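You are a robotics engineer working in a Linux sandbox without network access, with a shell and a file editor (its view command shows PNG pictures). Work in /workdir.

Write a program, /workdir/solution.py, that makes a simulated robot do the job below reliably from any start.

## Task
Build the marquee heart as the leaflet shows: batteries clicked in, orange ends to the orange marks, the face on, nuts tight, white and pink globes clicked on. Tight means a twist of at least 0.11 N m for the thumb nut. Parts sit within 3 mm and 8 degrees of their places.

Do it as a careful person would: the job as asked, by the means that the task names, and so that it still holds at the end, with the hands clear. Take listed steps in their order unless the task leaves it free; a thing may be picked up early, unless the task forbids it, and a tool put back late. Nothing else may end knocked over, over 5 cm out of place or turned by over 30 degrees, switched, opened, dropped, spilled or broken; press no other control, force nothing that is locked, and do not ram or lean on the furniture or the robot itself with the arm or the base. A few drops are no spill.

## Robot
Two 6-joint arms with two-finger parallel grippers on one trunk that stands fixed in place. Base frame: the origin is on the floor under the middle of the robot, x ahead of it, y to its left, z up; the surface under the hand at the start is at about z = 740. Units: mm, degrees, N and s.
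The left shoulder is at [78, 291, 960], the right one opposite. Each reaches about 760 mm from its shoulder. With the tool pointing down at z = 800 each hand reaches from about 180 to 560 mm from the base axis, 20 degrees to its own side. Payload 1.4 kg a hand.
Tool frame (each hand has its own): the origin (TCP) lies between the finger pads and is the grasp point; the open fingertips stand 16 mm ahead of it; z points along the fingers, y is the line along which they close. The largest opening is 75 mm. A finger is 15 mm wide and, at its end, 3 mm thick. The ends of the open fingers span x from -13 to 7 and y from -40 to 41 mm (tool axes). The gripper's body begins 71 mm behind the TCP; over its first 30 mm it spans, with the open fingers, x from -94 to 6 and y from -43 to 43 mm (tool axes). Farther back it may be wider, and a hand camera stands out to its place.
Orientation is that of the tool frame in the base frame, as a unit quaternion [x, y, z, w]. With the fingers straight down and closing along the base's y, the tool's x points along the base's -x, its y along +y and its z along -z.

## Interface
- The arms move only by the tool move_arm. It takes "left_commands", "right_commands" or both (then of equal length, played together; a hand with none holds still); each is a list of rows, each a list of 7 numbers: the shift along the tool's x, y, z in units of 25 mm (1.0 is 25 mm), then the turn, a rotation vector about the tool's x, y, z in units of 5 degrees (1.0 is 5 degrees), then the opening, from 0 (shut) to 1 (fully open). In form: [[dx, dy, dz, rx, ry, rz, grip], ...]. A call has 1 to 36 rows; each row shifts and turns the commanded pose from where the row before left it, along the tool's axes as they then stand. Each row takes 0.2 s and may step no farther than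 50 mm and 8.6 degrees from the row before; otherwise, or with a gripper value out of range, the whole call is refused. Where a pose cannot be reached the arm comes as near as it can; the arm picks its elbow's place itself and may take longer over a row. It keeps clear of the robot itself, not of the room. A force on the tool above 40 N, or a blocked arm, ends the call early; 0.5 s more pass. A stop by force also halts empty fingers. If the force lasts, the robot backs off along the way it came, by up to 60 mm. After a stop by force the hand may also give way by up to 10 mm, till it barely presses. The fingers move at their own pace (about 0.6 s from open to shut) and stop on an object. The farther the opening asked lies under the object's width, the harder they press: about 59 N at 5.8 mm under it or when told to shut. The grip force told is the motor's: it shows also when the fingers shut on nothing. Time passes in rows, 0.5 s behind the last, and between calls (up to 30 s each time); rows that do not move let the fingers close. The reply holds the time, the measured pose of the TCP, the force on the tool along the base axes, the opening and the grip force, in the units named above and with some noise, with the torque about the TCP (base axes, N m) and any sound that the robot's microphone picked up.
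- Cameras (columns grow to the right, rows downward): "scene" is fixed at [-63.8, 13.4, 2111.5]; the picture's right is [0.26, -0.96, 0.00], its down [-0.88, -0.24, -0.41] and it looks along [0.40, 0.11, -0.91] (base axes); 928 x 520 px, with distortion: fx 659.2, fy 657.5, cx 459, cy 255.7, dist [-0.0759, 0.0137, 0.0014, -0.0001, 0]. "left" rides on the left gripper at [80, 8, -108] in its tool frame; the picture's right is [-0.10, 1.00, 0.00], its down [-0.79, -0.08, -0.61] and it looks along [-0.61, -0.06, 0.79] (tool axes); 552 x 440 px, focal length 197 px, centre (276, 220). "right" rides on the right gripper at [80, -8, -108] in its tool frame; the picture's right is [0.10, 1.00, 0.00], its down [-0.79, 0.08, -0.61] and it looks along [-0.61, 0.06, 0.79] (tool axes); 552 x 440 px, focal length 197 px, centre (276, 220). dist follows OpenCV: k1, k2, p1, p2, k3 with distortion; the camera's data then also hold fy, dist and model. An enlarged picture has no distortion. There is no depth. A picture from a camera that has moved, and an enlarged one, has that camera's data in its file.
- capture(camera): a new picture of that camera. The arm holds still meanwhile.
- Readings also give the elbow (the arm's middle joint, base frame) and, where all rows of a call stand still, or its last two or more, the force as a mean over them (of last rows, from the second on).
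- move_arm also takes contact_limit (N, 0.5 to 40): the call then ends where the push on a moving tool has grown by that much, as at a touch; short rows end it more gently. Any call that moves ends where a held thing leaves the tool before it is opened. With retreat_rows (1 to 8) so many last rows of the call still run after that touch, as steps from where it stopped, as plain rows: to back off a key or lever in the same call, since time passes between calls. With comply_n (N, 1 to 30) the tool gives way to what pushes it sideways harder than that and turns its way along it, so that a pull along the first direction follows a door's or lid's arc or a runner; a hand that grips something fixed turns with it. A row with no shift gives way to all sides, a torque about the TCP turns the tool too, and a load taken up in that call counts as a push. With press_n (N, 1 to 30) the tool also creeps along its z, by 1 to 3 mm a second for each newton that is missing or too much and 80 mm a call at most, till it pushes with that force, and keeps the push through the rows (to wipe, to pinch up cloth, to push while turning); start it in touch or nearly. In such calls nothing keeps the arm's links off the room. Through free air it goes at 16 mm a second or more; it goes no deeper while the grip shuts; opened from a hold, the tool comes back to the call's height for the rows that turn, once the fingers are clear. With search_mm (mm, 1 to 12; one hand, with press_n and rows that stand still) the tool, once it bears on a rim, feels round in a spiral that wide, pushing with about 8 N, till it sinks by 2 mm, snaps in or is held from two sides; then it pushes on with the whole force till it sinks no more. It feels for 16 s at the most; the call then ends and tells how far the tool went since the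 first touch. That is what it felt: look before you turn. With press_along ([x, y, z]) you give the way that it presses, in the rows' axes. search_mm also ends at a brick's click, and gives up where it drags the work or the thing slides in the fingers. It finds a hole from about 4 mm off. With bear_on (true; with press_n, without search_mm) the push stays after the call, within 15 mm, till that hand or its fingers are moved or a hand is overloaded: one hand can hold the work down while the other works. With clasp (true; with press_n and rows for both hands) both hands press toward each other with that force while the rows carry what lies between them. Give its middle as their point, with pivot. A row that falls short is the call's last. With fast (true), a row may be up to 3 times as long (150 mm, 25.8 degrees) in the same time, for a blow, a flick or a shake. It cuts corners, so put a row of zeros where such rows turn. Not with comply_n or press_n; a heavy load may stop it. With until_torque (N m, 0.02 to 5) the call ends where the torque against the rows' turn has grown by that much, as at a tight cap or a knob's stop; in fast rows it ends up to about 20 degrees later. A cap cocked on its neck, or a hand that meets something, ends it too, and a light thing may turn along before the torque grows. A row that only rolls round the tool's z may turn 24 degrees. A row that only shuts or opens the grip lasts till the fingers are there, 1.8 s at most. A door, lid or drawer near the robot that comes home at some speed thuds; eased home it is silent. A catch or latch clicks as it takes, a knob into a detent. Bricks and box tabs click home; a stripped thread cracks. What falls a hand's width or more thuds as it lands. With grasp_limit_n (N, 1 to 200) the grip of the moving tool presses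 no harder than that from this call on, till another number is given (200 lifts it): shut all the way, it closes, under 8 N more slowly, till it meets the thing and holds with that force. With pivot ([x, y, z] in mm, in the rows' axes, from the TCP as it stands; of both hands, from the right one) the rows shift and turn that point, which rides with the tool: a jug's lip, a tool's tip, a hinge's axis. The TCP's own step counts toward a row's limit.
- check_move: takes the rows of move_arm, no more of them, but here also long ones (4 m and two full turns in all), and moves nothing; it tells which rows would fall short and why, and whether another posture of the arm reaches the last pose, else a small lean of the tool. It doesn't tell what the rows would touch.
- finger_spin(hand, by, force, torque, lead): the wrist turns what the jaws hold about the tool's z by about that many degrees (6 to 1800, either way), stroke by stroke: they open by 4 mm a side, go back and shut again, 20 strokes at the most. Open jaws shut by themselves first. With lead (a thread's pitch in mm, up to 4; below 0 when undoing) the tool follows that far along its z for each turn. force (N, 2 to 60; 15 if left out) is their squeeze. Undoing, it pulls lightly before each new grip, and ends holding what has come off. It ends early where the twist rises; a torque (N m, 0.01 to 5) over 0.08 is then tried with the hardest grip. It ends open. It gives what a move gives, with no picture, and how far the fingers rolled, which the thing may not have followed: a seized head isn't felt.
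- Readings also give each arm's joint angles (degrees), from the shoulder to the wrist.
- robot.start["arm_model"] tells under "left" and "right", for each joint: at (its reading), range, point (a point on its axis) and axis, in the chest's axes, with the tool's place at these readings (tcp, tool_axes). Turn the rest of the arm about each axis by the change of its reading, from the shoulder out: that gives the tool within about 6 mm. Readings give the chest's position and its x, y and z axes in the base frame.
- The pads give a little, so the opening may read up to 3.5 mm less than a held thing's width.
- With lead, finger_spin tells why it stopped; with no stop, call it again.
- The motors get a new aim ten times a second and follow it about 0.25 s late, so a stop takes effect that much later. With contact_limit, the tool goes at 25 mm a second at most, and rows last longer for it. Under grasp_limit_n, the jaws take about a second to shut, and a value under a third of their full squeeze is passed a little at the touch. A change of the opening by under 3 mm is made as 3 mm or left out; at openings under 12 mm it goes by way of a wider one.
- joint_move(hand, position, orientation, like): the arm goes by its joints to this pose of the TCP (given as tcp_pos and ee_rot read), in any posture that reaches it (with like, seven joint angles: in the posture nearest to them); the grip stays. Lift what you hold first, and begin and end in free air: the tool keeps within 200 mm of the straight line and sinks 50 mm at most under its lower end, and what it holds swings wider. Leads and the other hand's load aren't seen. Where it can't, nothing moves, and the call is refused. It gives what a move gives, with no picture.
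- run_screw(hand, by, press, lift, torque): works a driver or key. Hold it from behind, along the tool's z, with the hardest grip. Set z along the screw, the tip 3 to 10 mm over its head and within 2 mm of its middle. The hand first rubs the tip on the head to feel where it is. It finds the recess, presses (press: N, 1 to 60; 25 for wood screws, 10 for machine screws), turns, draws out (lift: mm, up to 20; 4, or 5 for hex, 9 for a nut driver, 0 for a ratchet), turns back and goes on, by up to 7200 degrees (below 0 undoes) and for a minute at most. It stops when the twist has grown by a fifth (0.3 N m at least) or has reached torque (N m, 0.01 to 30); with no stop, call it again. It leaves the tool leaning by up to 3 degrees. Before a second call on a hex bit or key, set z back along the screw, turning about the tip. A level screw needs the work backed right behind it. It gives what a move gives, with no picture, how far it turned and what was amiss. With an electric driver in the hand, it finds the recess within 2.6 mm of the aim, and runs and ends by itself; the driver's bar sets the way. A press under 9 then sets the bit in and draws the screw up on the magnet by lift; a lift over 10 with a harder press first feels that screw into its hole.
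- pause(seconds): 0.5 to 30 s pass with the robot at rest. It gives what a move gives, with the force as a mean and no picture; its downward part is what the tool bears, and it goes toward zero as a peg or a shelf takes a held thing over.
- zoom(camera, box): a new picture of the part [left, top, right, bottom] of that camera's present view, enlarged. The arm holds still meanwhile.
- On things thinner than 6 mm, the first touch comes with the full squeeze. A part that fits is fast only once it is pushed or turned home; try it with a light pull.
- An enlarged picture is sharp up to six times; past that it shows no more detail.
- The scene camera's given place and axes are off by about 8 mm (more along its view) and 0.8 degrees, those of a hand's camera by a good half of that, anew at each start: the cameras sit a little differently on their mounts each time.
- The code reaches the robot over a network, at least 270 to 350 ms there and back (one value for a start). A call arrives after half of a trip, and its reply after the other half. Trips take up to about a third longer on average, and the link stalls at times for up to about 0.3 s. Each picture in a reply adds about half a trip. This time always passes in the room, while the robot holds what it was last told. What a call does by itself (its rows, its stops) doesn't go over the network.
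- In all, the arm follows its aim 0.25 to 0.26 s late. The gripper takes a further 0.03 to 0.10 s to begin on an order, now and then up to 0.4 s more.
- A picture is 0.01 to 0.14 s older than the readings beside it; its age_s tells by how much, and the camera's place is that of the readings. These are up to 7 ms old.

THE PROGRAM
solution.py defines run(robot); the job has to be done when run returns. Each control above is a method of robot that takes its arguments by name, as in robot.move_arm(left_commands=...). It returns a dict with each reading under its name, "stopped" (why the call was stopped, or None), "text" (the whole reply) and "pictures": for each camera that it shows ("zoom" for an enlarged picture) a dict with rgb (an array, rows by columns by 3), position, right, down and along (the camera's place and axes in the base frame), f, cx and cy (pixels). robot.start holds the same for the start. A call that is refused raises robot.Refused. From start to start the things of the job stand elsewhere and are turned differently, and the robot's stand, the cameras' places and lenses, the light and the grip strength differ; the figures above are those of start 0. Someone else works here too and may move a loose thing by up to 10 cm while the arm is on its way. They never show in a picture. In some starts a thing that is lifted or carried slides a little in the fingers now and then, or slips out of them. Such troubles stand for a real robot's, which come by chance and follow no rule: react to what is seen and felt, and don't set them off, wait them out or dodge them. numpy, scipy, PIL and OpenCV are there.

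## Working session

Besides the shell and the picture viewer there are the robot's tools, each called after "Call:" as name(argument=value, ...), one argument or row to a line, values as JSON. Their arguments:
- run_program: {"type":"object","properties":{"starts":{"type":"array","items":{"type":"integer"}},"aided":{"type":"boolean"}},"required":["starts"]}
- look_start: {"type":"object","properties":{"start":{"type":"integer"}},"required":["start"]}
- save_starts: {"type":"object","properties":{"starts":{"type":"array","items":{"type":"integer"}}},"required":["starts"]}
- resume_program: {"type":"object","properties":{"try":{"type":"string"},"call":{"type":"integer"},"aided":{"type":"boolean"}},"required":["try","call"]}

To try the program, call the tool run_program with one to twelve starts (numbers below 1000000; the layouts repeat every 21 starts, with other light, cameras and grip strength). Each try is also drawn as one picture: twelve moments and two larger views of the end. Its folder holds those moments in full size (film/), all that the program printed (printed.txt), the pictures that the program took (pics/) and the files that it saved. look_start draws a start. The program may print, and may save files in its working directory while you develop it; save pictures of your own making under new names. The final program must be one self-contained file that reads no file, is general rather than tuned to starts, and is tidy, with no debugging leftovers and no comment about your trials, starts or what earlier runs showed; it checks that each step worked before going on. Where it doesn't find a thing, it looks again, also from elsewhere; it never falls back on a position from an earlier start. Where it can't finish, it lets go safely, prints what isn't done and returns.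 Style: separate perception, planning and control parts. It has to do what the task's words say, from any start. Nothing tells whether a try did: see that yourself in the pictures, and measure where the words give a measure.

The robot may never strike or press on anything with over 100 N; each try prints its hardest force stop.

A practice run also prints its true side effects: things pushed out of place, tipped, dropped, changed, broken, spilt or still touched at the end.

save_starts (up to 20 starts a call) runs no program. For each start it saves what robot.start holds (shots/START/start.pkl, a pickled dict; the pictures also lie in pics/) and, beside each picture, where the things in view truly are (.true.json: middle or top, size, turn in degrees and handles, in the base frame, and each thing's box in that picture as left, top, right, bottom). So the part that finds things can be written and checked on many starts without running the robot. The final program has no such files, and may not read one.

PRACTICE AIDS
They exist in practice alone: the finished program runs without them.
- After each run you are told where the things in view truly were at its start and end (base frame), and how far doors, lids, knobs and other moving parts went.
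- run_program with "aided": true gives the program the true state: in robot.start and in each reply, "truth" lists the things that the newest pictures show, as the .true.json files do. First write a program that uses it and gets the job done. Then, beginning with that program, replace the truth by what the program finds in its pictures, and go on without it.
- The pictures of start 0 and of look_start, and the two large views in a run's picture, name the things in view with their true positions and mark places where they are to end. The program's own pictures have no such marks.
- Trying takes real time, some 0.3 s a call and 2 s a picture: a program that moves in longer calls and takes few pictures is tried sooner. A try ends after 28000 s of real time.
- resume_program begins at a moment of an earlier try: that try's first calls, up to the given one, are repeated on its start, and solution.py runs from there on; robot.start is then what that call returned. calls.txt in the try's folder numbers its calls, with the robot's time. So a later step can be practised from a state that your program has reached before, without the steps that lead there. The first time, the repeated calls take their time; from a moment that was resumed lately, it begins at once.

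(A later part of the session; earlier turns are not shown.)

```bash
cd /workdir && cat src/00* src/10_geometry.py
```

```text
"""Builds the marquee heart: batteries, face, thumb nuts, white globes, pink globes.

Parts of this file: geometry and models, perception, planning, control, the job.
Lengths are in mm, angles in radians, and poses are 4 x 4 matrices in the base frame.
"""
from dataclasses import dataclass, field
from functools import cache
from itertools import product

import cv2
import numpy as np
from scipy import ndimage
from scipy.optimize import least_squares
from scipy.spatial.transform import Rotation

cv2.setNumThreads(1)

# ======================================================================================
# Geometry and models
# ======================================================================================

DEG = np.pi / 180
X, Y, Z = np.eye(3)
ORIGIN = np.zeros(3)
TABLE = 740.0
GRID_ORIGIN, GRID_SHAPE = np.array([60, -680]), (840, 1480)  # maps of the table: 1 mm cells, x by y
GRID = np.int16(np.stack(np.indices(GRID_SHAPE), -1) + GRID_ORIGIN)
WALL = 255  # on a map, this height stands for any height


def length(v):
    return np.linalg.norm(v, axis=-1)


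def unit(v):
    v = np.asarray(v, float)
    return v / np.maximum(length(v), 1e-9)[..., None]


def turn(vector):
    """Rotation matrices of rotation vectors."""
    vector = np.asarray(vector, float)
    return Rotation.from_rotvec(vector.reshape(-1, 3)).as_matrix().reshape(*vector.shape[:-1], 3, 3)


def about(axis, angle):
    return turn(np.asarray(angle, float)[..., None] * axis)


def turn_vector(rotation):
    return Rotation.from_matrix(rotation.reshape(-1, 3, 3)).as_rotvec().reshape(rotation.shape[:-1])


def angle_between(a, b):
    return np.arctan2(length(np.cross(a, b)), np.sum(a * b, -1))


def swing(a, b):
    """The shortest rotation that takes direction a to direction b."""
    return about(unit(np.cross(a, b)), angle_between(a, b))


def frame(rotation=np.eye(3), position=(0, 0, 0)):
    position = np.asarray(position, float)
    pose = np.zeros(np.broadcast_shapes(rotation.shape[:-2], position.shape[:-1]) + (4, 4))
    pose[..., :3, :3], pose[..., :3, 3], pose[..., 3, 3] = rotation, position, 1
    return pose


def frame_along(axis, position):
    """A pose whose z is the given axis and whose y is level."""
    axis = unit(axis)
    side = unit(np.cross(Z, axis + 1e-6 * X))
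    return frame(np.stack([np.cross(side, axis), side, axis], -1), position)


def rot(pose):
    return pose[..., :3, :3]


def pos(pose):
    return pose[..., :3, 3]


def axis_of(pose):
    return pose[..., :3, 2]


def yaw_of(pose):
    return np.arctan2(pose[..., 1, 0], pose[..., 0, 0])


def inverse(pose):
    back = np.swapaxes(rot(pose), -1, -2)
    return frame(back, -(back @ pos(pose)[..., None])[..., 0])


def shifted(pose, offset):
    return frame(rot(pose), pos(pose) + offset)


def nudged(pose, twist):
    """The pose shifted by twist[:3] and turned about its own origin by twist[3:]."""
    return frame(turn(twist[..., 3:]) @ rot(pose), pos(pose) + twist[..., :3])


def twist_between(start, end):
    return np.concatenate([pos(end) - pos(start),
                           turn_vector(rot(end) @ np.swapaxes(rot(start), -1, -2))], -1)


def carry(pose, points):
    """Points given in a pose's own frame (or in each of many poses), in the outer frame."""
    points = np.asarray(points, float)
    if points.ndim == 1:
        return rot(pose) @ points + pos(pose)
    return points @ np.swapaxes(rot(pose), -1, -2) + pos(pose)[..., None, :]


def at_height(xy, z):
    xy = np.asarray(xy, float)[..., :2]
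    return np.concatenate([xy, np.broadcast_to(z, xy.shape[:-1])[..., None]], -1)


def on_map(layer, points):
    cells = np.round(np.asarray(points)[..., :2] - GRID_ORIGIN).astype(int)
    return layer.ravel()[np.ravel_multi_index((cells[..., 0], cells[..., 1]), GRID_SHAPE, mode="clip")]


def in_trunk(points):
    """Which points are over the room that the robot keeps free round its trunk and shoulders."""
    return points[..., 0] < np.interp(np.abs(points[..., 1]), (190, 260, 360, 400), (160, 105, 105, 0))


def circle(count):
    angles = np.arange(count) * 2 * np.pi / count
    return np.c_[np.cos(angles), np.sin(angles)]


def lathe(*rings, centre=(0, 0), count=28):
    """Corner points of a convex solid of revolution with these (radius, z) rings."""
    return np.concatenate([at_height(circle(count) * r + centre, z) for r, z in rings])


def block(xs, ys, zs):
    return np.array(list(product(xs, ys, zs)), float)


def prism(corners, low, high):
    return np.r_[at_height(corners, low), at_height(corners, high)]


def mirrored(half):
    """Completes the right half of a heart figure, listed from the tip to the notch."""
    return np.array(half + [(-x, y) for x, y in half[::-1] if x > 0])


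def along_polygon(corners, spacing):
    """Points along an anticlockwise polygon, with its outward normals."""
    points, normals = [], []
    for a, b in zip(corners, np.roll(corners, -1, 0)):
        count = max(1, round(length(b - a) / spacing))
        points += [a + (b - a) * (i + 0.5) / count for i in range(count)]
        normals += [unit([b[1] - a[1], a[0] - b[0]])] * count
    return np.array(points), np.array(normals)


# The kit. Box and face have their origin in the middle of the underside and the tip toward -y.
LOBE = (52.06, 39.11) + 65.94 * circle(24)[np.arange(-3, 10)]
OUTLINE = mirrored([(0.0, -109.2), (6.85, -106.46), *LOBE, (0.0, 78.75)])
POSTS = mirrored([(0.0, -74.35), (30.45, -41.54), (60.92, -8.72), (88.37, 26.21), (78.54, 67.23),
                  (36.98, 74.42), (0.0, 51.88)])
STUDS = np.array([(0.0, -33.0), (52.05, 33.05), (-52.05, 33.05)])
HOLDERS = np.array([(0.0, -8.0), (0.0, 27.8)])
BOX_WALL, BOX_FLOOR, BOX_HEIGHT = 3.8, 5.0, 26.8
FACE_WALL, FACE_PLATE, FACE_HEIGHT = 3.8, 4.0, 18.0
DECK = BOX_HEIGHT + FACE_PLATE
POST_RADIUS, POST_SHOULDER, POST_TIP_RADIUS, POST_TOP = 4.6, 36.8, 2.5, 39.3
LED_RADIUS, LED_TOP = 2.6, 39.8
STUD_RADIUS, STUD_TOP, THREAD_LENGTH, THREAD_PITCH = 3.0, 37.8, 5.0, 1.0
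POST_HOLE, STUD_HOLE = 5.43, 3.56
HOLDER_FLOOR, HOLDER_TOP, HOLDER_GAP, HOLDER_END = 7.8, 18.8, 12.5, 29.0

# Loose parts have their z along their axis: a globe's from the neck to the ball (origin in the
# middle of the ball), a nut's from the hub to the head (origin in the middle of the head), a
# battery's toward its orange end.
PARTS = {"battery": 2, "nut": 3, "white globe": 6, "pink globe": 6}
BALL, NECK_RADIUS, NECK_END = 12.58, 7.72, 19.6
NUT_RADIUS, NUT_HALF, NUT_BORE, HUB_RADIUS, HUB_END = 10.48, 4.9, 3.2, 7.2, 9.9
CELL_RADIUS, CELL_HALF, CELL_BAND = 6.93, 24.4, 9.0
BOARD_HEIGHT, PEG_HEIGHT = 8.0, 6.0

# The hand, in the tool frame.
FULL_OPENING = 75.0
TOOL_DOWN = np.diag([-1.0, 1.0, -1.0])


def finger_section(z):
    """A finger's least x and its thickness at this z."""
    return -4.5 - 0.85 * (16 - z), np.interp(z, (-54, -10, 16), (23, 7, 3))


def hand_solids(opening):
    """Corner points of the convex pieces of the hand that its own camera can see."""
    solids = [block((-94, 8), (-47, 47), (-63, -95)), block((-74, -14), (-30, 30), (-90, -150))]
    for side, span in product((-1, 1), ((16, -10), (-10, -54, -70))):
        corners = []
        for z in span:
            back, thick = finger_section(z)
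            corners += product((back, 6), (side * opening / 2, side * (opening / 2 + thick)), [z])
        solids.append(np.array(corners))
    return solids


class ArmModel:
    """Kinematics of one arm, with the errors of its readings and of its camera's mount.

    Joints: base, shoulder, elbow, wrist pitch, wrist yaw, roll.
    """

    LOW = np.array([-120, -88, 2, -88, -88, -118]) * DEG
    HIGH = np.array([120, 118, 175, 88, 88, 118]) * DEG
    BACKLASH = np.array([0.13, 0.01, 0.01, 0.02, 0.06, 0.01]) * DEG
    SAG = np.array([0, 0.06, 0.02, 0.47, 0.65, 0]) * DEG  # per N m of gravity
    STIFFNESS = np.array([75, 75, 75, 19, 11, 9.0])  # N m per radian
    LINKS = np.array([(20, 0, 0), (0, 0, 264), (-60, 0, 245), (0, 0, 74), (0, 0, 0), (44, 0, 166.3)])
    AXES = np.array([Z, Y, Y, Y, -X, Z])
    MASSES = ((1, 1.4, (0, 0, 132)), (2, 1.0, (-30, 0, 122)), (3, 0.47, (0, 0, 37)),
              (4, 1.1, (0, 0, 59)))  # link, kg, centre
    # Expected size of the errors: joint zeros, sag, the camera's shift and turn, the base's.
    SPREAD = np.r_[np.array([0.5, 1, 1, 3, 1.5, 3, 0.03, 0.06, 0.12, 0.3]) * DEG,
                   [7.0] * 3, [0.4 * DEG] * 3, 14, 6, 4, np.array([0.3, 1, 0.1]) * DEG]

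    def __init__(self, hand, start):
        self.hand = hand
        self.sign = 1 if hand == "left" else -1
        points = np.array(start["arm_model"][hand]["point"])
        self.nominal_base = frame(position=np.round(start["chest position"]) + at_height(points[0], points[1][2]))
        picture = start["pictures"][hand]
        self.home = np.array([25 * self.sign, -15, 108, 76, 0, 0]) * DEG  # out of the other arm's way
        self.errors = np.zeros(len(self.SPREAD))
        self.nominal_mount = inverse(self.read_pose(start)) @ camera_pose(picture)

    @property
    def base(self):
        return nudged(self.nominal_base, self.errors[16:22])

    @property
    def mount(self):
        return nudged(self.nominal_mount, self.errors[10:16])

    def chain(self, q, base):
        """Place and rotation of each link, and the pose of the tool."""
        place, rotation = np.broadcast_to(pos(base), q.shape[:-1] + (3,)), rot(base)
        turns = turn(q[..., None] * self.AXES)
        places, rotations = [], []
        for i, link in enumerate(self.LINKS):
            rotation = rotation @ turns[..., i, :, :]
            places.append(place)
            rotations.append(rotation)
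            place = place + rotation @ link
        return np.stack(places, -2), np.stack(rotations, -3), frame(rotation, place)

    def forward(self, q):
        return self.chain(q, self.base)[2]

    def jacobian(self, q, point):
        places, rotations, _ = self.chain(q, self.nominal_base)
        axes = (rotations @ self.AXES[..., None])[..., 0]
        return np.swapaxes(np.concatenate([np.cross(axes, point[..., None, :] - places), axes], -1), -1, -2)

    def overreach(self, q, point, wrench):
        """How far beyond their places the joints are commanded to put a force and a torque on a point."""
        torques = (wrench * np.repeat([1e-3, 1], 3))[..., None, :] @ self.jacobian(q, point)
        return torques[..., 0, :] * (1 / self.STIFFNESS + self.SAG)

    def solve(self, pose):
        """Joint angles for tool poses (NaN where out of reach)."""
        pose = inverse(self.base) @ pose
        wrist = carry(pose, -self.LINKS[5])
        heading = np.arctan2(wrist[..., 1], wrist[..., 0])
        local = about(Z, -heading) @ rot(pose)
        yaw = np.arcsin(np.clip(local[..., 1, 2], -1, 1))
        pitch = np.arctan2(local[..., 0, 2], local[..., 2, 2]) % (2 * np.pi)
        roll = np.arctan2(local[..., 1, 0], local[..., 1, 1])
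        out = length(wrist[..., :2]) - self.LINKS[0, 0] - self.LINKS[3, 2] * np.sin(pitch)
        up = wrist[..., 2] - self.LINKS[3, 2] * np.cos(pitch)
        upper, fore = length(self.LINKS[1:3])
        with np.errstate(invalid="ignore"):
            bend = np.arccos((out ** 2 + up ** 2 - upper ** 2 - fore ** 2) / (2 * upper * fore))
        shoulder = np.arctan2(out, up) - np.arctan2(fore * np.sin(bend), upper + fore * np.cos(bend))
        elbow = bend - np.arctan2(self.LINKS[2, 0], self.LINKS[2, 2])
        return np.stack([heading, shoulder, elbow, pitch - shoulder - elbow, yaw, roll], -1)

    def leeway(self, pose):
        """Degrees left to the nearest joint limit or to the stretched arm; below 0 if out of reach."""
        q, zeros = self.solve(pose), self.errors[:6]
        room = np.minimum(q - self.LOW - zeros.clip(min=0), self.HIGH + zeros.clip(max=0) - q) / DEG
        room[..., 2] = np.minimum(room[..., 2], (q[..., 2] / DEG - 22) / 2)
        return np.nan_to_num(room.min(-1), nan=-99.0)

    def deviation(self, q, slack):
        """True minus read joint angles. slack (-1 to 1) is the side of the backlash taken up."""
        places, rotations, _ = self.chain(q, self.base)
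        axes = (rotations @ self.AXES[..., None])[..., 0]
        torque = np.zeros(q.shape)
        for link, mass, centre in self.MASSES:
            lever = (places[..., link, :] + rotations[..., link, :, :] @ centre)[..., None, :] - places
            moment = lever[..., 0] * axes[..., 1] - lever[..., 1] * axes[..., 0]
            torque += 9.81e-3 * mass * moment * (np.arange(6) <= link)
        sag = self.SAG + np.r_[0, self.errors[6:10], 0]
        return self.errors[:6] + sag * torque - self.BACKLASH * slack

    def true_pose(self, q, slack):
        return self.forward(q + self.deviation(q, slack))

    def read_pose(self, reply):
        rotation = Rotation.from_quat(reply[self.hand + "_ee_rot"]).as_matrix()
        return frame(rotation, reply[self.hand + "_tcp_pos"])

    def read_joints(self, reply):
        """Joint angles from all the rounded readings together."""
        told = np.array(reply[self.hand + "_joint angles"])
        q = np.array([-self.sign * told[0], told[1], told[3], told[4],
                      self.sign * (told[5] - 90), -self.sign * told[6]]) * DEG
        places, _, tool = self.chain(q, self.nominal_base)
        elbow = self.jacobian(q, places[2])[:3] * (np.arange(6) < 2)
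        slopes = np.r_[self.jacobian(q, pos(tool)), elbow, np.eye(6)]
        misses = np.r_[twist_between(tool, self.read_pose(reply)),
                       reply[self.hand + "_elbow"] - places[2], np.zeros(6)]
        noise = np.repeat([0.1, 0.04 * DEG, 0.1, 0.04 * DEG, 0.04 * DEG], 3)
        return q + np.linalg.lstsq(slopes / noise[:, None], misses / noise, rcond=None)[0]


def camera_pose(picture):
    axes = np.array([picture["right"], picture["down"], picture["along"]], float).T
    return frame(Rotation.from_matrix(axes).as_matrix(), picture["position"])

cat: 'src/00*': No such file or directory
```

```bash
cd /workdir && sed -n 1,340p src/20_perception.py
```

```text
# ======================================================================================
# Perception
# ======================================================================================

PICTURE = np.array([552, 440])

# Weights of red, green and blue in which a thing is brighter than what lies round it.
REDNESS, WARMTH, LIGHT = np.array([1.0, -1.0, 0.0]), np.array([1.0, 0.0, -1.0]), np.array([0.2, 0.4, 0.4])
PINKNESS, BRASS = np.array([0.5, -1.4, 0.9]), np.array([0.1, 1.1, -1.2])
WHITE_ON_RED, WHITE_ON_WOOD = np.array([-0.5, 1.0, 0.0]), np.array([-0.7, 0.0, 1.0])


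def grey_of(rgb, tint=np.ones(3), tolerance=0.4):
    """The colour that the grey table has in a picture, given a rough idea of it."""
    colours = np.asarray(rgb, float)[::6, ::6].reshape(-1, 3)
    evened = colours * tint.mean() / tint
    grey = colours[(evened.min(1) > 80) & (np.ptp(evened, axis=1) < tolerance * evened.max(1))]
    return np.median(grey, 0) if len(grey) > 300 else 160 * tint / tint.mean()


class View:
    """A hand camera's picture, with the state of the arm that took it."""

    def __init__(self, picture, tint, model, q, slack, opening):
        self.model, self.q, self.slack, self.opening = model, q, slack, opening
        self.f, self.centre = picture["f"], np.array([picture["cx"], picture["cy"]]) - 0.5
        self.rgb = np.asarray(picture["rgb"], np.uint8)
        self.grey = grey_of(self.rgb, tint, 0.15)
        self.smooth = cv2.GaussianBlur(self.rgb, (0, 0), 0.8)
        self.place()

    def place(self):
        """Works out where the picture was taken and what the hand hides, by the arm's model as it stands."""
        self.tool = self.model.true_pose(self.q, self.slack)
        self.camera = self.tool @ self.model.mount
        self.eye = pos(self.camera)
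        self.open = cv2.rectangle(np.ones(PICTURE[::-1], np.uint8), (0, 0), PICTURE - 1, 0, 5)
        self.hide(carry(self.tool, part) for part in hand_solids(self.opening))

    def bring_in_line(self, point, eye, other):
        """Shifts the camera so that its line of sight to a point meets that from an eye to another point."""
        across = unit(np.cross(point - self.eye, other - eye))
        self.camera = shifted(self.tool @ self.model.mount, across * (across @ (other - point)))
        self.eye = pos(self.camera)

    def hide(self, solids):
        for hull in map(self.hull, solids):
            cv2.polylines(cv2.fillConvexPoly(self.open, hull, 0), [hull], True, 0, 3 + round(self.f / 70))

    def depth(self, points):
        return np.maximum((points - self.eye) @ axis_of(self.camera), 1)

    def project(self, points):
        seen = (points - self.eye) @ rot(self.camera)
        return seen[..., :2] / np.maximum(seen[..., 2:], 1) * self.f + self.centre

    def rays(self, pixels):
        return at_height((pixels - self.centre) / self.f, 1) @ rot(self.camera).T

    def on_level(self, pixels, z):
        rays = self.rays(pixels)
        return self.eye + rays * ((z - self.eye[2]) / np.minimum(rays[..., 2], -1e-3))[..., None]

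    def colours(self, pixels):
        """The colours at a grid of pixels, with the table's grey as 1."""
        rgb = cv2.remap(self.smooth, pixels.astype(np.float32), None, cv2.INTER_LINEAR,
                        borderMode=cv2.BORDER_REPLICATE)
        return rgb / self.grey.astype(np.float32)

    def hull(self, corners):
        return cv2.convexHull(np.round(np.clip(self.project(corners), -2e4, 2e4)).astype(np.int32))

    def shows(self, points):
        """Which of these points are in the picture and not behind the hand."""
        return lookup(self.open, self.project(points)) > 0

    def cover(self, solids):
        """For each pixel, the depth of the nearest of these solids; 0 on the hand and the border."""
        depths = self.open * np.int16(9999)
        for depth, i in sorted(((self.depth(solid.mean(0)), i) for i, solid in enumerate(solids)), reverse=True):
            cv2.fillConvexPoly(depths, self.hull(solids[i]), int(depth))
        return depths * self.open


def lookup(image, pixels):
    pixels = np.round(np.clip(pixels, 0, PICTURE - 1)).astype(int)
    return image[pixels[..., 1], pixels[..., 0]]


@dataclass
class Shape:
    """What a thing looks like: convex solids and upright walls, each with its colour weights."""
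    solids: list  # (corners, weights or None if its outline isn't used)
    walls: list = field(default_factory=list)  # (points, normals, z if seen, z if turned away, weights)
    slabs: list = field(default_factory=list)  # solids that hide nothing
    rings: list = field(default_factory=list)  # circles on the end faces: (radius, z, weights)
    bands: list = field(default_factory=list)  # circles round its side: (radius, z, weights of what lies above)
    any_contrast: bool = False  # whether other changes of colour count as edges, too

    def edges(self, view, pose, others):
        """Points on the outlines in view, with their normals in the picture and their colour weights."""
        solids = [carry(pose, corners) for corners, _ in self.solids]
        parts = []
        for corners, (_, weights) in zip(solids, self.solids):
            if weights is not None:
                parts.append((*silhouette(view, corners), weights, -14))
        eye = carry(inverse(pose), view.eye)
        for radius, z, weights in self.rings:
            if unit(eye - z * Z)[2] * np.sign(z) > 0.3:
                parts.append((*silhouette(view, carry(pose, lathe((radius, z), count=40))), weights, 14))
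        for radius, z, weights in self.bands:
            points = carry(pose, lathe((radius, z), count=60)[circle(60) @ unit(eye[:2]) > 0.5])
            downhill = view.project(points) - view.project(points + axis_of(pose))
            parts.append((points, downhill[:, ::-1] * (-1, 1), weights, 24))
        for points, normals, z_seen, z_away, weights in self.walls:
            points = at_height(points, np.where(np.sum((eye[:2] - points) * normals, 1) > 0, z_seen, z_away))
            ahead = points + at_height(normals[:, ::-1] * (1, -1), 0)
            points, ahead = carry(pose, points), carry(pose, ahead)
            parts.append((points, view.project(ahead) - view.project(points), weights, 14))
        counts = [len(part[0]) for part in parts]
        points, tangents = (np.concatenate([part[i] for part in parts]) for i in (0, 1))
        weights, nearer = (np.repeat([part[i] for part in parts], counts, 0) for i in (2, 3))
        normals = unit(tangents[:, ::-1] * (1, -1))
        cover = view.cover([*solids, *others])
        clear = lookup(cover, view.project(points) + 3 * normals) > np.maximum(view.depth(points) - nearer, 0)
        return points[clear], normals[clear], weights[clear]


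def silhouette(view, corners):
    """Points round a convex solid's outline, with its tangents in the picture."""
    pixels = np.clip(view.project(corners), -2e4, 2e4)
    order = cv2.convexHull(pixels.astype(np.float32), returnPoints=False)[:, 0]
    order = np.r_[order, order[0]]
    sides = np.diff(pixels[order], axis=0)
    gone = np.r_[0, np.cumsum(length(sides))]
    marks = np.linspace(0, gone[-1], int(np.clip(gone[-1] / 4, 6, 100)), endpoint=False)
    points = np.stack([np.interp(marks, gone, corners[order, i]) for i in range(3)], 1)
    return points, sides[np.clip(np.searchsorted(gone, marks) - 1, 0, None)]


def find_edges(view, points, normals, weights, reach, any_contrast):
    """How many pixels out along each normal the picture's edge lies, and its contrast."""
    steps = np.maximum(reach * view.f / view.depth(points), 3.0) / 14
    offsets = steps[:, None] * np.arange(-18, 19)
    colours = view.colours(view.project(points)[:, None] + offsets[..., None] * normals[:, None])
    gap = int(np.clip(round(1.2 / np.median(steps)), 1, 3))
    change = ndimage.gaussian_filter1d(np.roll(colours, gap, 1) - np.roll(colours, -gap, 1), gap / 3, axis=1)
    fall = np.sum(change * weights[:, None], -1)
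    if any_contrast:
        fall = np.maximum(fall, 0.4 * length(change))
    best = 5 + np.argmax((fall * np.exp(-(np.arange(-18, 19) / 18) ** 2))[:, 5:-5], 1)
    before, peak, after = (fall[np.arange(len(best)), best + i] for i in (-1, 0, 1))
    fine = np.clip((after - before) / np.maximum(2 * (2 * peak - before - after), 1e-6), -1, 1)
    return (best - 18 + fine) * steps, peak


@dataclass
class Sighting:
    """A pose fitted to pictures, of which view is the last."""
    view: View
    camera: np.ndarray  # where the camera was taken to be
    pose: np.ndarray
    weight: np.ndarray  # inverse covariance of a twist of the pose, from the pictures alone
    count: int  # edge points that should show
    share: float  # of those, how many do

    @property
    def merit(self):
        return self.count * (self.share - 0.5)


def edge_misses(view, shape, pose, others, reach):
    """For each point of the outline: its offset, the trust in it, pixels per mm, and its slopes."""
    points, normals, weights = shape.edges(view, pose, others)
    if len(points) < 3:
        return np.zeros((0, 10))
    offsets, contrast = find_edges(view, points, normals, weights, reach, shape.any_contrast)
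    scale = view.f / view.depth(points)
    lean = np.sum(normals * (view.project(points) - view.centre), 1) / view.f
    push = np.c_[normals, -lean] @ rot(view.camera).T * scale[:, None]
    trust = np.clip((contrast - 0.015) / 0.04, 0, 1)
    return np.c_[offsets, trust, scale, push, np.cross(points - pos(pose), push), np.ones(len(push))]


def fit(views, shape, guess, spread, others=(), reaches=(4, 2, 1)):
    """Fits a shape's edges to pictures. spread is how far off the guess may be, as a twist.

    Edges are sought within each of the reaches (mm) in turn. A seventh unknown takes up blur.
    """
    prior = np.diag(1 / np.r_[spread, 0.25] ** 2)
    pose = guess
    for reach in reaches:
        misses = np.concatenate([edge_misses(view, shape, pose, others, reach) for view in views])
        if len(misses) < 8:
            return Sighting(views[-1], views[-1].camera, guess, np.zeros((6, 6)), len(misses), 0.0)
        (offsets, trust, scale), slopes, step = misses[:, :3].T, misses[:, 3:], np.zeros(7)
        for tolerance in np.geomspace(reach, reach / 4, 5):
            tolerance = np.maximum(tolerance * scale, 1.0)
            belief = trust / (1 + ((offsets - slopes @ step) / tolerance) ** 2) ** 2 / tolerance ** 2
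            weight = slopes.T @ (belief[:, None] * slopes)
            pull = prior @ np.r_[twist_between(pose, guess), 0]
            step = np.linalg.solve(weight + prior, slopes.T @ (belief * offsets) + pull)
        pose = nudged(pose, step[:6])
    share = np.mean(trust * (np.abs(offsets - slopes @ step) < np.maximum(0.45 * scale, 1.2)))
    weight = weight[:6, :6] - np.outer(weight[:6, 6], weight[6, :6]) / (weight[6, 6] + prior[6, 6])
    return Sighting(views[-1], views[-1].camera, pose, weight, len(misses), share)


def inset(corners, by):
    """A polygon with its sides moved inward."""
    sides = unit(np.roll(corners, -1, 0) - corners)[:, ::-1] * (1, -1)
    before = np.roll(sides, 1, 0)
    return corners - by * (sides + before) / (1 + np.sum(sides * before, 1))[:, None]


def rim_solids(wall, low, high):
    ring = np.stack([OUTLINE, inset(OUTLINE, wall)], 1)
    pieces = np.concatenate([ring, np.roll(ring, -1, 0)], 1)
    return [(prism(piece, low, high), None) for piece in pieces]


def hole_walls(centres, radius, z_seen, z_away, weights):
    return [(centre + radius * circle(16), -circle(16), z_seen, z_away, weights) for centre in centres]


def make_shapes():
    outer, outward = along_polygon(OUTLINE, 4)
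    inner, inward = along_polygon(inset(OUTLINE, BOX_WALL)[::-1], 4)
    cone = ((POST_RADIUS, POST_SHOULDER), (POST_TIP_RADIUS, POST_TOP))
    posts = [(lathe((POST_RADIUS, BOX_FLOOR), *cone, centre=post), WHITE_ON_WOOD) for post in POSTS]
    post_tops = [(lathe(*cone, centre=post), WHITE_ON_RED) for post in POSTS]
    post_tops += rim_solids(FACE_WALL, BOX_HEIGHT, BOX_HEIGHT + FACE_HEIGHT)
    leds = [lathe((LED_RADIUS, POST_TOP), (LED_RADIUS, LED_TOP), centre=post) for post in POSTS]
    studs = [lathe((STUD_RADIUS, DECK), (STUD_RADIUS, STUD_TOP), centre=stud) for stud in STUDS]
    spacers = [lathe((6, BOX_FLOOR), (6, BOX_HEIGHT), centre=stud) for stud in STUDS]
    holders = [block((side * HOLDER_GAP, side * HOLDER_END), (y - 10.5, y + 10.5), (BOX_FLOOR, HOLDER_TOP))
               for _, y in HOLDERS for side in (-1, 1)]
    beds = [block((-HOLDER_END, HOLDER_END), (y - 10.5, y + 10.5), (BOX_FLOOR, HOLDER_FLOOR)) for _, y in HOLDERS]
    halves = [OUTLINE[side * OUTLINE[:, 0] >= 0] for side in (-1, 1)]
    ball = lathe(*(BALL * circle(40)[np.arange(-10, 11)]), count=40)
    neck = lathe((NECK_RADIUS, -NECK_END), (NECK_RADIUS, -9))
    return {
        "box": Shape(rim_solids(BOX_WALL, 0, BOX_HEIGHT) + posts
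                     + [(solid, None) for solid in leds + studs + spacers + holders],
                     [(outer, outward, BOX_HEIGHT, BOX_HEIGHT, WARMTH + 0.15 * LIGHT),
                      (inner, inward, BOX_HEIGHT, BOX_HEIGHT, 0.5 * WARMTH + 0.5 * LIGHT)],
                     beds + [prism(half, 0, BOX_FLOOR) for half in halves]),
        "face": Shape(rim_solids(FACE_WALL, 0, FACE_HEIGHT),
                      [(outer, outward, 0, FACE_HEIGHT, REDNESS)]
                      + hole_walls(POSTS, POST_HOLE, 0, FACE_PLATE, REDNESS)
                      + hole_walls(STUDS, STUD_HOLE, 0, FACE_PLATE, REDNESS),
                      [prism(half, 0, FACE_PLATE) for half in halves]),
        "heart": Shape(post_tops, [(outer, outward, BOX_HEIGHT, BOX_HEIGHT + FACE_HEIGHT, REDNESS)]),
        "post tops": Shape(post_tops),
        "white globe": Shape([(ball, LIGHT), (neck, LIGHT)], any_contrast=True),
        "pink globe": Shape([(ball, PINKNESS), (neck, PINKNESS)], any_contrast=True),
        "nut": Shape([(lathe((NUT_RADIUS, -NUT_HALF), (NUT_RADIUS, NUT_HALF), count=40), BRASS),
                      (lathe((HUB_RADIUS, -HUB_END), (HUB_RADIUS, -NUT_HALF)), BRASS)],
                     rings=[(NUT_RADIUS, NUT_HALF, BRASS), (NUT_BORE, NUT_HALF, -BRASS),
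                            (HUB_RADIUS, -HUB_END, BRASS), (NUT_BORE, -HUB_END, -BRASS)], any_contrast=True),
        "battery": Shape([(lathe((CELL_RADIUS, -CELL_HALF), (CELL_RADIUS, CELL_BAND)), -WARMTH),
                          (lathe((CELL_RADIUS, CELL_BAND), (CELL_RADIUS, CELL_HALF)), REDNESS)],
                         bands=[(CELL_RADIUS, CELL_BAND, WARMTH)], any_contrast=True),
    }


SHAPES = make_shapes()


def spread_of(across, up, tilt, yaw):
    """How far off a pose may be, from mm and degrees."""
    return np.array([across, across, up, tilt * DEG, tilt * DEG, yaw * DEG])


def from_above(view, points):
    """The picture's colours at a grid of points, and which of the points are in view."""
    return view.colours(view.project(points)), view.shows(points)


def find_heart(view, kind, centre, radius):
    """The best match of the box, the face or the two together, within a radius of a point."""
    cell = 3.0
    ticks = np.arange(-radius - 150, radius + 150, cell)
    grid = np.stack(np.meshgrid(ticks, ticks), -1) + centre[:2]
    colours, seen = from_above(view, at_height(grid, TABLE + {"face": 10, "box": 16, "heart": 34}[kind]))
    red, green, blue = np.moveaxis(colours, -1, 0)
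    alike = (blue < 0.8 * red) & (green > 0.72 * red) if kind == "box" else green + blue < 0.95 * red
    evidence = (seen * (2.0 * alike - 1)).astype(np.float32)
    matches = []
    for yaw in np.arange(0, 360, 8) * DEG:
        inside = np.zeros((101, 101), np.float32)
        cv2.fillPoly(inside, [np.round(OUTLINE @ about(Z, yaw)[:2, :2].T / cell + 50).astype(np.int32)], 1)
        template = 3 * inside - 2 * cv2.dilate(inside, np.ones((9, 9)))
        _, score, _, corner = cv2.minMaxLoc(cv2.matchTemplate(evidence, template, cv2.TM_CCORR))
        matches.append((score, yaw, tuple(grid[corner[1] + 50, corner[0] + 50])))
    sightings = [fit([view], SHAPES[kind], frame(about(Z, yaw), at_height(place, TABLE)),
                     spread_of(20, 20, 4, 10), reaches=(16, 12, 8, 5, 3, 2, 1))
                 for _, yaw, place in sorted(matches)[-5:]]
    return max(sightings, key=lambda sighting: sighting.merit)


def locate_heart(views, kind):
    """The pose of the box, the face or the two together, from the picture that shows it best (or None)."""
    sightings = [find_heart(view, kind, view.on_level(PICTURE * (0.5, 0.35), TABLE), 200) for view in views]
    best = max(sightings, key=lambda sighting: sighting.merit)
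    return best.pose if best.merit > 30 else None


def flat_on_table(pose):
    return frame(about(Z, yaw_of(pose)), at_height(pos(pose), TABLE))


def calibrate(models, landmarks):
    """Fits the arms' errors to lists of sightings, each list of one thing that lay flat on the table.

    Returns the poses of those things.
    """
    size = len(ArmModel.SPREAD)
    floor = np.diag(spread_of(0.3, 0.3, 0.1, 0.1) ** 2)
    groups = []
    for model in models:
        seen = [(i, s) for i, sightings in enumerate(landmarks) for s in sightings if s.view.model is model]
        columns = [(i, s.view.q, s.view.slack, s.camera, s.pose,
                    np.linalg.inv(np.linalg.cholesky(np.linalg.inv(s.weight) + floor))) for i, s in seen]
        groups.append([np.array(column) for column in zip(*columns)])

    def adopt(values):
        for i, model in enumerate(models):
            model.errors = values[i * size:(i + 1) * size] * model.SPREAD
        places = values[len(models) * size:].reshape(-1, 3)
        return frame(about(Z, places[:, 2] * DEG), at_height(places, TABLE))

    def misses(values):
        poses = adopt(values)
        parts = [values[:len(models) * size]]
        for model, (index, q, slack, camera, pose, scale) in zip(models, groups):
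            expected = camera @ inverse(model.true_pose(q, slack) @ model.mount) @ poses[index]
            miss = (scale @ twist_between(pose, expected)[..., None])[..., 0]
            parts.append((miss / (1 + (length(miss)[:, None] / 5) ** 2) ** 0.25).ravel())
        return np.concatenate(parts)
```

```bash
cd /workdir && sed -n 341,662p src/20_perception.py
```

```text
    first = [model.errors / model.SPREAD for model in models]
    first += [np.r_[pos(seen[-1].pose)[:2], yaw_of(seen[-1].pose) / DEG] for seen in landmarks]
    return adopt(least_squares(misses, np.concatenate(first), max_nfev=25, ftol=1e-4).x)


@dataclass(eq=False)
class Thing:
    kind: str
    pose: np.ndarray
    quality: float = 0.0  # how well it was seen
    views: dict = field(default_factory=dict)  # close looks at it as it now lies, with where each showed it
    seat: np.ndarray = None  # its pose in the frame of the box, once it is built in
    tries: int = 0  # how often it has been chosen

    @property
    def centre(self):
        return pos(self.pose)

    @property
    def axis(self):
        return axis_of(self.pose)

    @property
    def solids(self):
        return [carry(self.pose, corners) for corners, _ in SHAPES[self.kind].solids]

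    @property
    def bulk(self):
        return self.solids + [carry(self.pose, corners) for corners in SHAPES[self.kind].slabs]


def looks_like(kind, colours):
    """Which colours are those of this kind of thing (of a battery: its blue part)."""
    red, green, blue = np.moveaxis(colours, -1, 0)
    if kind == "white globe":
        return (green > 0.7) & (red < 1.22 * green) & (blue > 0.8 * green) & (blue < 1.12 * red)
    if kind == "pink globe":
        return (red > 1.25 * green) & (blue > 1.1 * green) & (blue > 0.5 * red) & (red > 0.45)
    if kind == "nut":
        return (green - blue > 0.33 * red) & (green > 0.6 * red) & (red > 0.2)
    if kind == "orange":
        return (green < 0.66 * red) & (green > 0.42 * red) & (blue < 0.62 * green) & (red > 0.6)
    return (blue > 1.4 * red) & (blue > 0.3)


def roundness(view, light, grid, cell):
    """For each point of a grid, how much of a ball's outline shows round it."""
    slope = np.stack(np.gradient(light)[::-1], -1)
    slope = (slope / np.maximum(length(slope), 0.03)[..., None]).astype(np.float32)
    lean = (grid - view.eye)[..., :2] / (view.eye - grid)[..., 2:]
    cells = np.stack(np.indices(light.shape)[::-1], -1)
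    total = 0
    for way in circle(20):
        stretched = way + lean * (lean @ way / (1 + np.hypot(1, length(lean))))[..., None]
        there = cv2.remap(slope, (cells + stretched * BALL / cell).astype(np.float32), None, cv2.INTER_NEAREST)
        total = total + (there @ way) ** 4 / 20
    return cv2.GaussianBlur(total, (0, 0), 0.7) - 0.1


def spots(view, kind, centre, radius):
    """Points near centre where the picture has a patch of that kind's colour and size."""
    cell = 1.5
    ticks = np.arange(-radius - 24, radius + 24, cell)
    grid = at_height(np.stack(np.meshgrid(ticks, ticks), -1) + centre[:2], centre[2])
    colours, seen = from_above(view, grid)
    alike = (looks_like(kind, colours) & seen).astype(np.float32)
    score = cv2.GaussianBlur(alike, (0, 0), 6 / cell)
    if kind == "white globe":
        score = (score > 0.75) * roundness(view, colours @ LIGHT, grid, cell)
    peaks = (score == ndimage.maximum_filter(score, 13)) & (score > 0.33) & (length(grid - centre) < radius)
    labels, count = ndimage.label(ndimage.binary_dilation(peaks, iterations=2))
    return [grid[labels == i].mean(0) for i in range(1, count + 1)]


def likely_poses(view, kind, spot):
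    """The ways in which a thing that shows at this spot may be lying."""
    around = at_height(circle(12), 0)
    if kind == "nut":
        axes = [Z, -Z, *around]
    elif kind == "battery":
        orange = looks_like("orange", view.colours(view.project(
            spot + np.arange(12, 42, 2)[:, None, None] * at_height(circle(72), 0))))
        axis = at_height(circle(72), 0)[np.argmax(ndimage.uniform_filter1d(orange.mean(0), 5, mode="wrap"))]
        return [frame_along(axis, spot + shift * axis) for shift in (0, 4, 8, 12, 16)]
    else:
        axes = [Z, *(around + 0.15 * Z), *(around[::2] - 0.7 * Z), *(around[1::2] + Z)]
    return [frame_along(axis, spot) for axis in axes]


def has_colour(view, thing):
    middle = thing.centre - (thing.kind == "battery") * 8 * thing.axis
    ring = view.project(middle) + circle(16) * 5.5 * view.f / view.depth(middle)
    return looks_like(thing.kind, view.colours(ring[None])).mean() > 0.45


def fit_held(view, kind, hold, slack):
    """How a thing sits in the fingers: within slack (mm) of a given hold, unless it has clearly slid."""
    shape = SHAPES[kind]
    stayed = fit([view], shape, view.tool @ hold, slack * spread_of(1, 1, 1.5, 1.5), reaches=(slack + 1, 1.5, 1))
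    if stayed.share > 0.85:
        return stayed
    slides = [np.r_[0.82 * shift, -hold[1, 3], 0.57 * shift, 0, tilt * DEG, 0]
              for shift, tilt in product(np.arange(-7.5, 8, 2.5), (-36, -18, 0, 18, 36))]
    slid = max((fit([view], shape, view.tool @ nudged(hold, slide), spread_of(1.5, 1.5, 6, 6), reaches=(2, 1.5, 1))
                for slide in slides), key=lambda sighting: sighting.merit)
    return slid if slid.share > max(stayed.share + 0.14, 0.6) else stayed


def marked_end(views, box, holder):
    """The direction along the box's x in which a battery holder has its orange mark."""
    ends = [carry(box, at_height(holder + np.c_[np.full(9, side * (HOLDER_END - 2)), -6:6:9j], HOLDER_TOP))
            for side in (-1, 1)]
    looks = [from_above(view, np.array(ends)) for view in views]
    redness = sum((colours @ REDNESS).sum(1) for colours, seen in looks if seen.all())
    return X if redness[1] > redness[0] else -X


def sharpness(view, points):
    """How well a picture shows these points: from near, from above and enlarged."""
    sight = view.eye - points
    return view.shows(points) * 60 * view.f ** 0.3 * sight[..., 2] ** 2 / length(sight) ** 3


def mosaic(views, height):
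    """The colours of the map's cells at a height over the table, each from the pictures that show it best."""
    grid = at_height(GRID[::2, ::2] + 0.5, TABLE + height)
    total, weights = 0, 1e-30
    for view in views:
        weight = sharpness(view, grid)[..., None] ** 10
        total, weights = total + weight * view.colours(view.project(grid)), weights + weight
    return cv2.resize(np.float32(total / weights), GRID_SHAPE[::-1])


def patches(mask, width, area):
    """The outlines of a mask's patches that are at least so wide and so large."""
    solid = cv2.morphologyEx(np.uint8(mask), cv2.MORPH_OPEN, np.ones((width, width)))
    outlines = cv2.findContours(solid, cv2.RETR_EXTERNAL, cv2.CHAIN_APPROX_SIMPLE)[0]
    return [outline for outline in outlines if cv2.contourArea(outline) >= area]


def filled(outline):
    return cv2.fillPoly(np.zeros(GRID_SHAPE, np.uint8), [np.int32(np.round(outline))], 1) > 0


def rectangle_round(outline):
    return filled(cv2.boxPoints(cv2.minAreaRect(outline)))


def distance_from(mask):
    return cv2.distanceTransform(np.uint8(~mask), cv2.DIST_L2, 5)


def footprint(heart):
    return filled((carry(heart.pose, at_height(OUTLINE, 0))[:, :2] - GRID_ORIGIN)[:, ::-1])


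class Scene:
    """What is known of the table and of the things on it."""

    def __init__(self):
        x, y = np.moveaxis(GRID, -1, 0)
        self.walls = np.uint8(np.select([y < -590, in_trunk(GRID)], [WALL, 235]))
        self.ground = np.maximum(self.walls, np.uint8(np.clip(2 * (x - 600), 40, WALL)))
        self.level = np.zeros(GRID_SHAPE, np.uint8)  # the height of what things lie on
        self.open_table = np.ones(GRID_SHAPE, bool)
        self.front = 0  # x of the table's edge
        self.box = self.face = None
        self.parts = []

    @property
    def things(self):
        return [thing for thing in (self.box, self.face, *self.parts) if thing]

    @property
    def box_looks(self):
        return "box" if self.face.seat is None else "heart"

    def loose(self, kind):
        return [thing for thing in self.things if thing.kind == kind and thing.seat is None]

    def move_box(self, pose):
        """Notes where the box now stands, with all that is built into it."""
        self.box.pose = flat_on_table(pose)
        for thing in self.things:
            if thing.seat is not None:
                thing.pose = self.box.pose @ thing.seat

    def solids_near(self, point, radius, but=()):
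        return [solid for thing in self.things if thing not in but
                for solid in thing.solids if length(solid[0] - point) < radius]

    def map_table(self, views):
        """Finds the table's edge, the boards with their pegs, and the leaflet and the cartons behind."""
        colours = mosaic(views, BOARD_HEIGHT + 2)
        red, green, blue = np.moveaxis(colours, -1, 0)
        x, y = np.moveaxis(GRID, -1, 0)
        grey = (np.abs(red - blue) < 0.16 * green) & (green > 0.65)
        self.front = GRID_ORIGIN[0] + np.argmax(grey.mean(1) > 0.55)
        table = x >= self.front
        spare = table & (distance_from(footprint(self.box) | footprint(self.face)) > 14)

        tall = (x > 880) | ((x > 720) & (y > 470))
        pictures = patches(spare & (x > 580) & (green < 0.8 * red) & (blue > 0.9 * green), 9, 2500)
        if pictures:
            tall |= distance_from(rectangle_round(np.concatenate(pictures))) < 30
        boards = np.zeros(GRID_SHAPE, bool)
        brown = (blue < 0.75 * red) & (blue < green) | (distance_from(looks_like("battery", colours)) < 4)
        for outline in patches(spare & ~tall & brown, 27, 3000):
            patch = filled(outline)
            if x[patch].min() > 650:
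                tall |= patch
            else:
                rectangle = rectangle_round(outline)
                boards |= rectangle if patch.sum() > 0.7 * rectangle.sum() else patch
        wood = np.median(green[boards]) if boards.any() else 1
        pegs = boards & (green > 1.45 * wood) & (blue < 0.85 * green) & (blue > 0.55 * green)

        self.level = np.uint8(BOARD_HEIGHT * boards)
        heights = self.level + PEG_HEIGHT * pegs + 2.2 * np.cumsum(tall, 0)
        self.ground = np.maximum(self.walls, np.uint8(heights.clip(max=WALL)))
        self.open_table = table & (self.ground < 30)

    def support(self, point):
        """The z of what a thing at this point lies on."""
        for heart, height in ((self.face, FACE_PLATE), (self.box, BOX_FLOOR)):
            if cv2.pointPolygonTest(np.float32(OUTLINE), carry(inverse(heart.pose), point)[:2].tolist(), False) > 0:
                return heart.centre[2] + height
        return TABLE + on_map(self.level, point)

    def lift_of(self, thing):
        return min(solid[:, 2].min() for solid in thing.solids) - self.support(thing.centre)

    def likelihood(self, thing, expected):
        """Up to 1, by how well a thing could rest in its pose, and whether that is the expected one."""
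        toppling = "globe" in thing.kind and 8 * DEG < angle_between(thing.axis, Z) < 48 * DEG
        surprising = expected and angle_between(thing.axis, expected.axis) > 15 * DEG
        return np.interp(abs(self.lift_of(thing)), (3, 7), (1, 0.75)) * (1 - 0.7 * toppling) * (0.9 if surprising else 1)

    def identify(self, views, kind, spot, expected=None):
        """The thing of that kind at a spot, if the pictures bear it out."""
        shape, others = SHAPES[kind], self.solids_near(spot, 70, but=[expected])
        if "globe" in kind:
            ball = Shape(shape.solids[:1], any_contrast=shape.any_contrast)
            ball = fit(views, ball, frame(position=spot), spread_of(5, 6, 1, 1), others, (5, 3, 2))
            if ball.share < 0.35:
                return None
            spot = pos(ball.pose)

        def refined(guesses, reaches):
            tilts = [15 if "globe" in kind and guess[2, 2] < 0.99 else 0.7 for guess in guesses]
            tries = [fit(views, shape, guess, spread_of(4, 5, tilt, 20), others, reaches)
                     for guess, tilt in zip(guesses, tilts)]
            return sorted(tries, key=lambda seen: seen.merit * self.likelihood(Thing(kind, seen.pose), expected))

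        guesses = [seen.pose for seen in refined(likely_poses(views[-1], kind, spot), (4, 2))[-4:]]
        best = refined(guesses + ([frame(rot(expected.pose), spot)] if expected else []), (2, 1))[-1]
        thing = Thing(kind, best.pose, best.share)
        if best.share < 0.5 or best.count < 15 or not has_colour(views[-1], thing):
            return None
        sight = views[-1].eye - thing.centre
        thing.pose = shifted(thing.pose, sight / sight[2] * max(-1.5 - self.lift_of(thing), 0))
        return thing

    def recheck(self, view, thing):
        """Revises a part's pose by a close picture. Returns whether it is still about where it was."""
        near = sorted(spots(view, thing.kind, thing.centre, 24), key=lambda spot: length(spot - thing.centre))
        for spot in near + [thing.centre]:
            seen = self.identify([view], thing.kind, spot, thing)
            if seen and not self.is_known(view, thing.kind, seen.centre, but=thing):
                earlier = [old for old, there in thing.views.items() if in_line(old, seen.centre, there, 6)
                           and angle_between(there - old.eye, seen.centre - view.eye) > 12 * DEG]
                if earlier:
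                    old = max(earlier, key=lambda old: length(old.eye - view.eye))
                    old.bring_in_line(thing.views[old], view.eye, seen.centre)
                    seen = self.identify([old, view], thing.kind, seen.centre, thing) or seen
                thing.pose = fit([view], SHAPES[thing.kind], seen.pose, spread_of(2, 0.3, 0.3, 1), reaches=(2, 1)).pose
                thing.quality, thing.views[view] = seen.quality, thing.centre
                return True
        return False

    def is_known(self, view, kind, point, also=(), but=None):
        return any(in_line(view, point, thing.centre) for thing in (*self.parts, *also)
                   if thing.kind == kind and thing is not but)

    def spot_things(self, views, kind, centre=None):
        """Things of a kind that show in the pictures (round a point, if one is given) and aren't known yet."""
        found = []
        for view in views:
            middle = view.on_level(PICTURE * (0.5, 0.35), TABLE) if centre is None else centre
            candidates = spots(view, kind, at_height(middle, TABLE + 14), 230)
            if self.face.seat is not None:
                candidates += spots(view, kind, self.box.centre + (DECK + 12) * Z, 120)
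            for spot in candidates:
                rests = on_map(self.open_table, spot) and 0 < spot[2] - self.support(spot) < 25
                if not rests or self.is_known(view, kind, spot, found):
                    continue
                helpers = sorted((other for other in views if other.shows(spot) and length(other.eye - view.eye) > 60),
                                 key=lambda other: sharpness(other, spot))[-2:]
                thing = self.identify([view], kind, spot)
                if thing and helpers:
                    thing = self.identify([*helpers, view], kind, thing.centre) or thing
                found += [thing] if thing and not self.is_known(view, kind, thing.centre, found) else []
        return found

    def take_stock(self, views, kind, centre=None, tries=0):
        """Adds the parts of a kind that the pictures show; of too many, the doubtful ones are left out.

        Returns whether all are now accounted for."""
        found = self.spot_things(views, kind, centre)
        for thing in found:
            thing.tries = tries
        ranked = sorted([part for part in self.parts if part.kind == kind] + found,
                        key=lambda part: (part.seat is None, -part.quality))
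        kept = [part for i, part in enumerate(ranked) if i < PARTS[kind] or part.quality > 0.72]
        self.parts = [part for part in self.parts if part.kind != kind] + kept
        return sum(part.seat is not None or part.quality > 0.68 for part in kept) >= PARTS[kind]


def in_line(view, a, b, within=17):
    """Whether two points show at nearly the same place."""
    return length(view.project(a) - view.project(b)) * view.depth(a) / view.f < within
```

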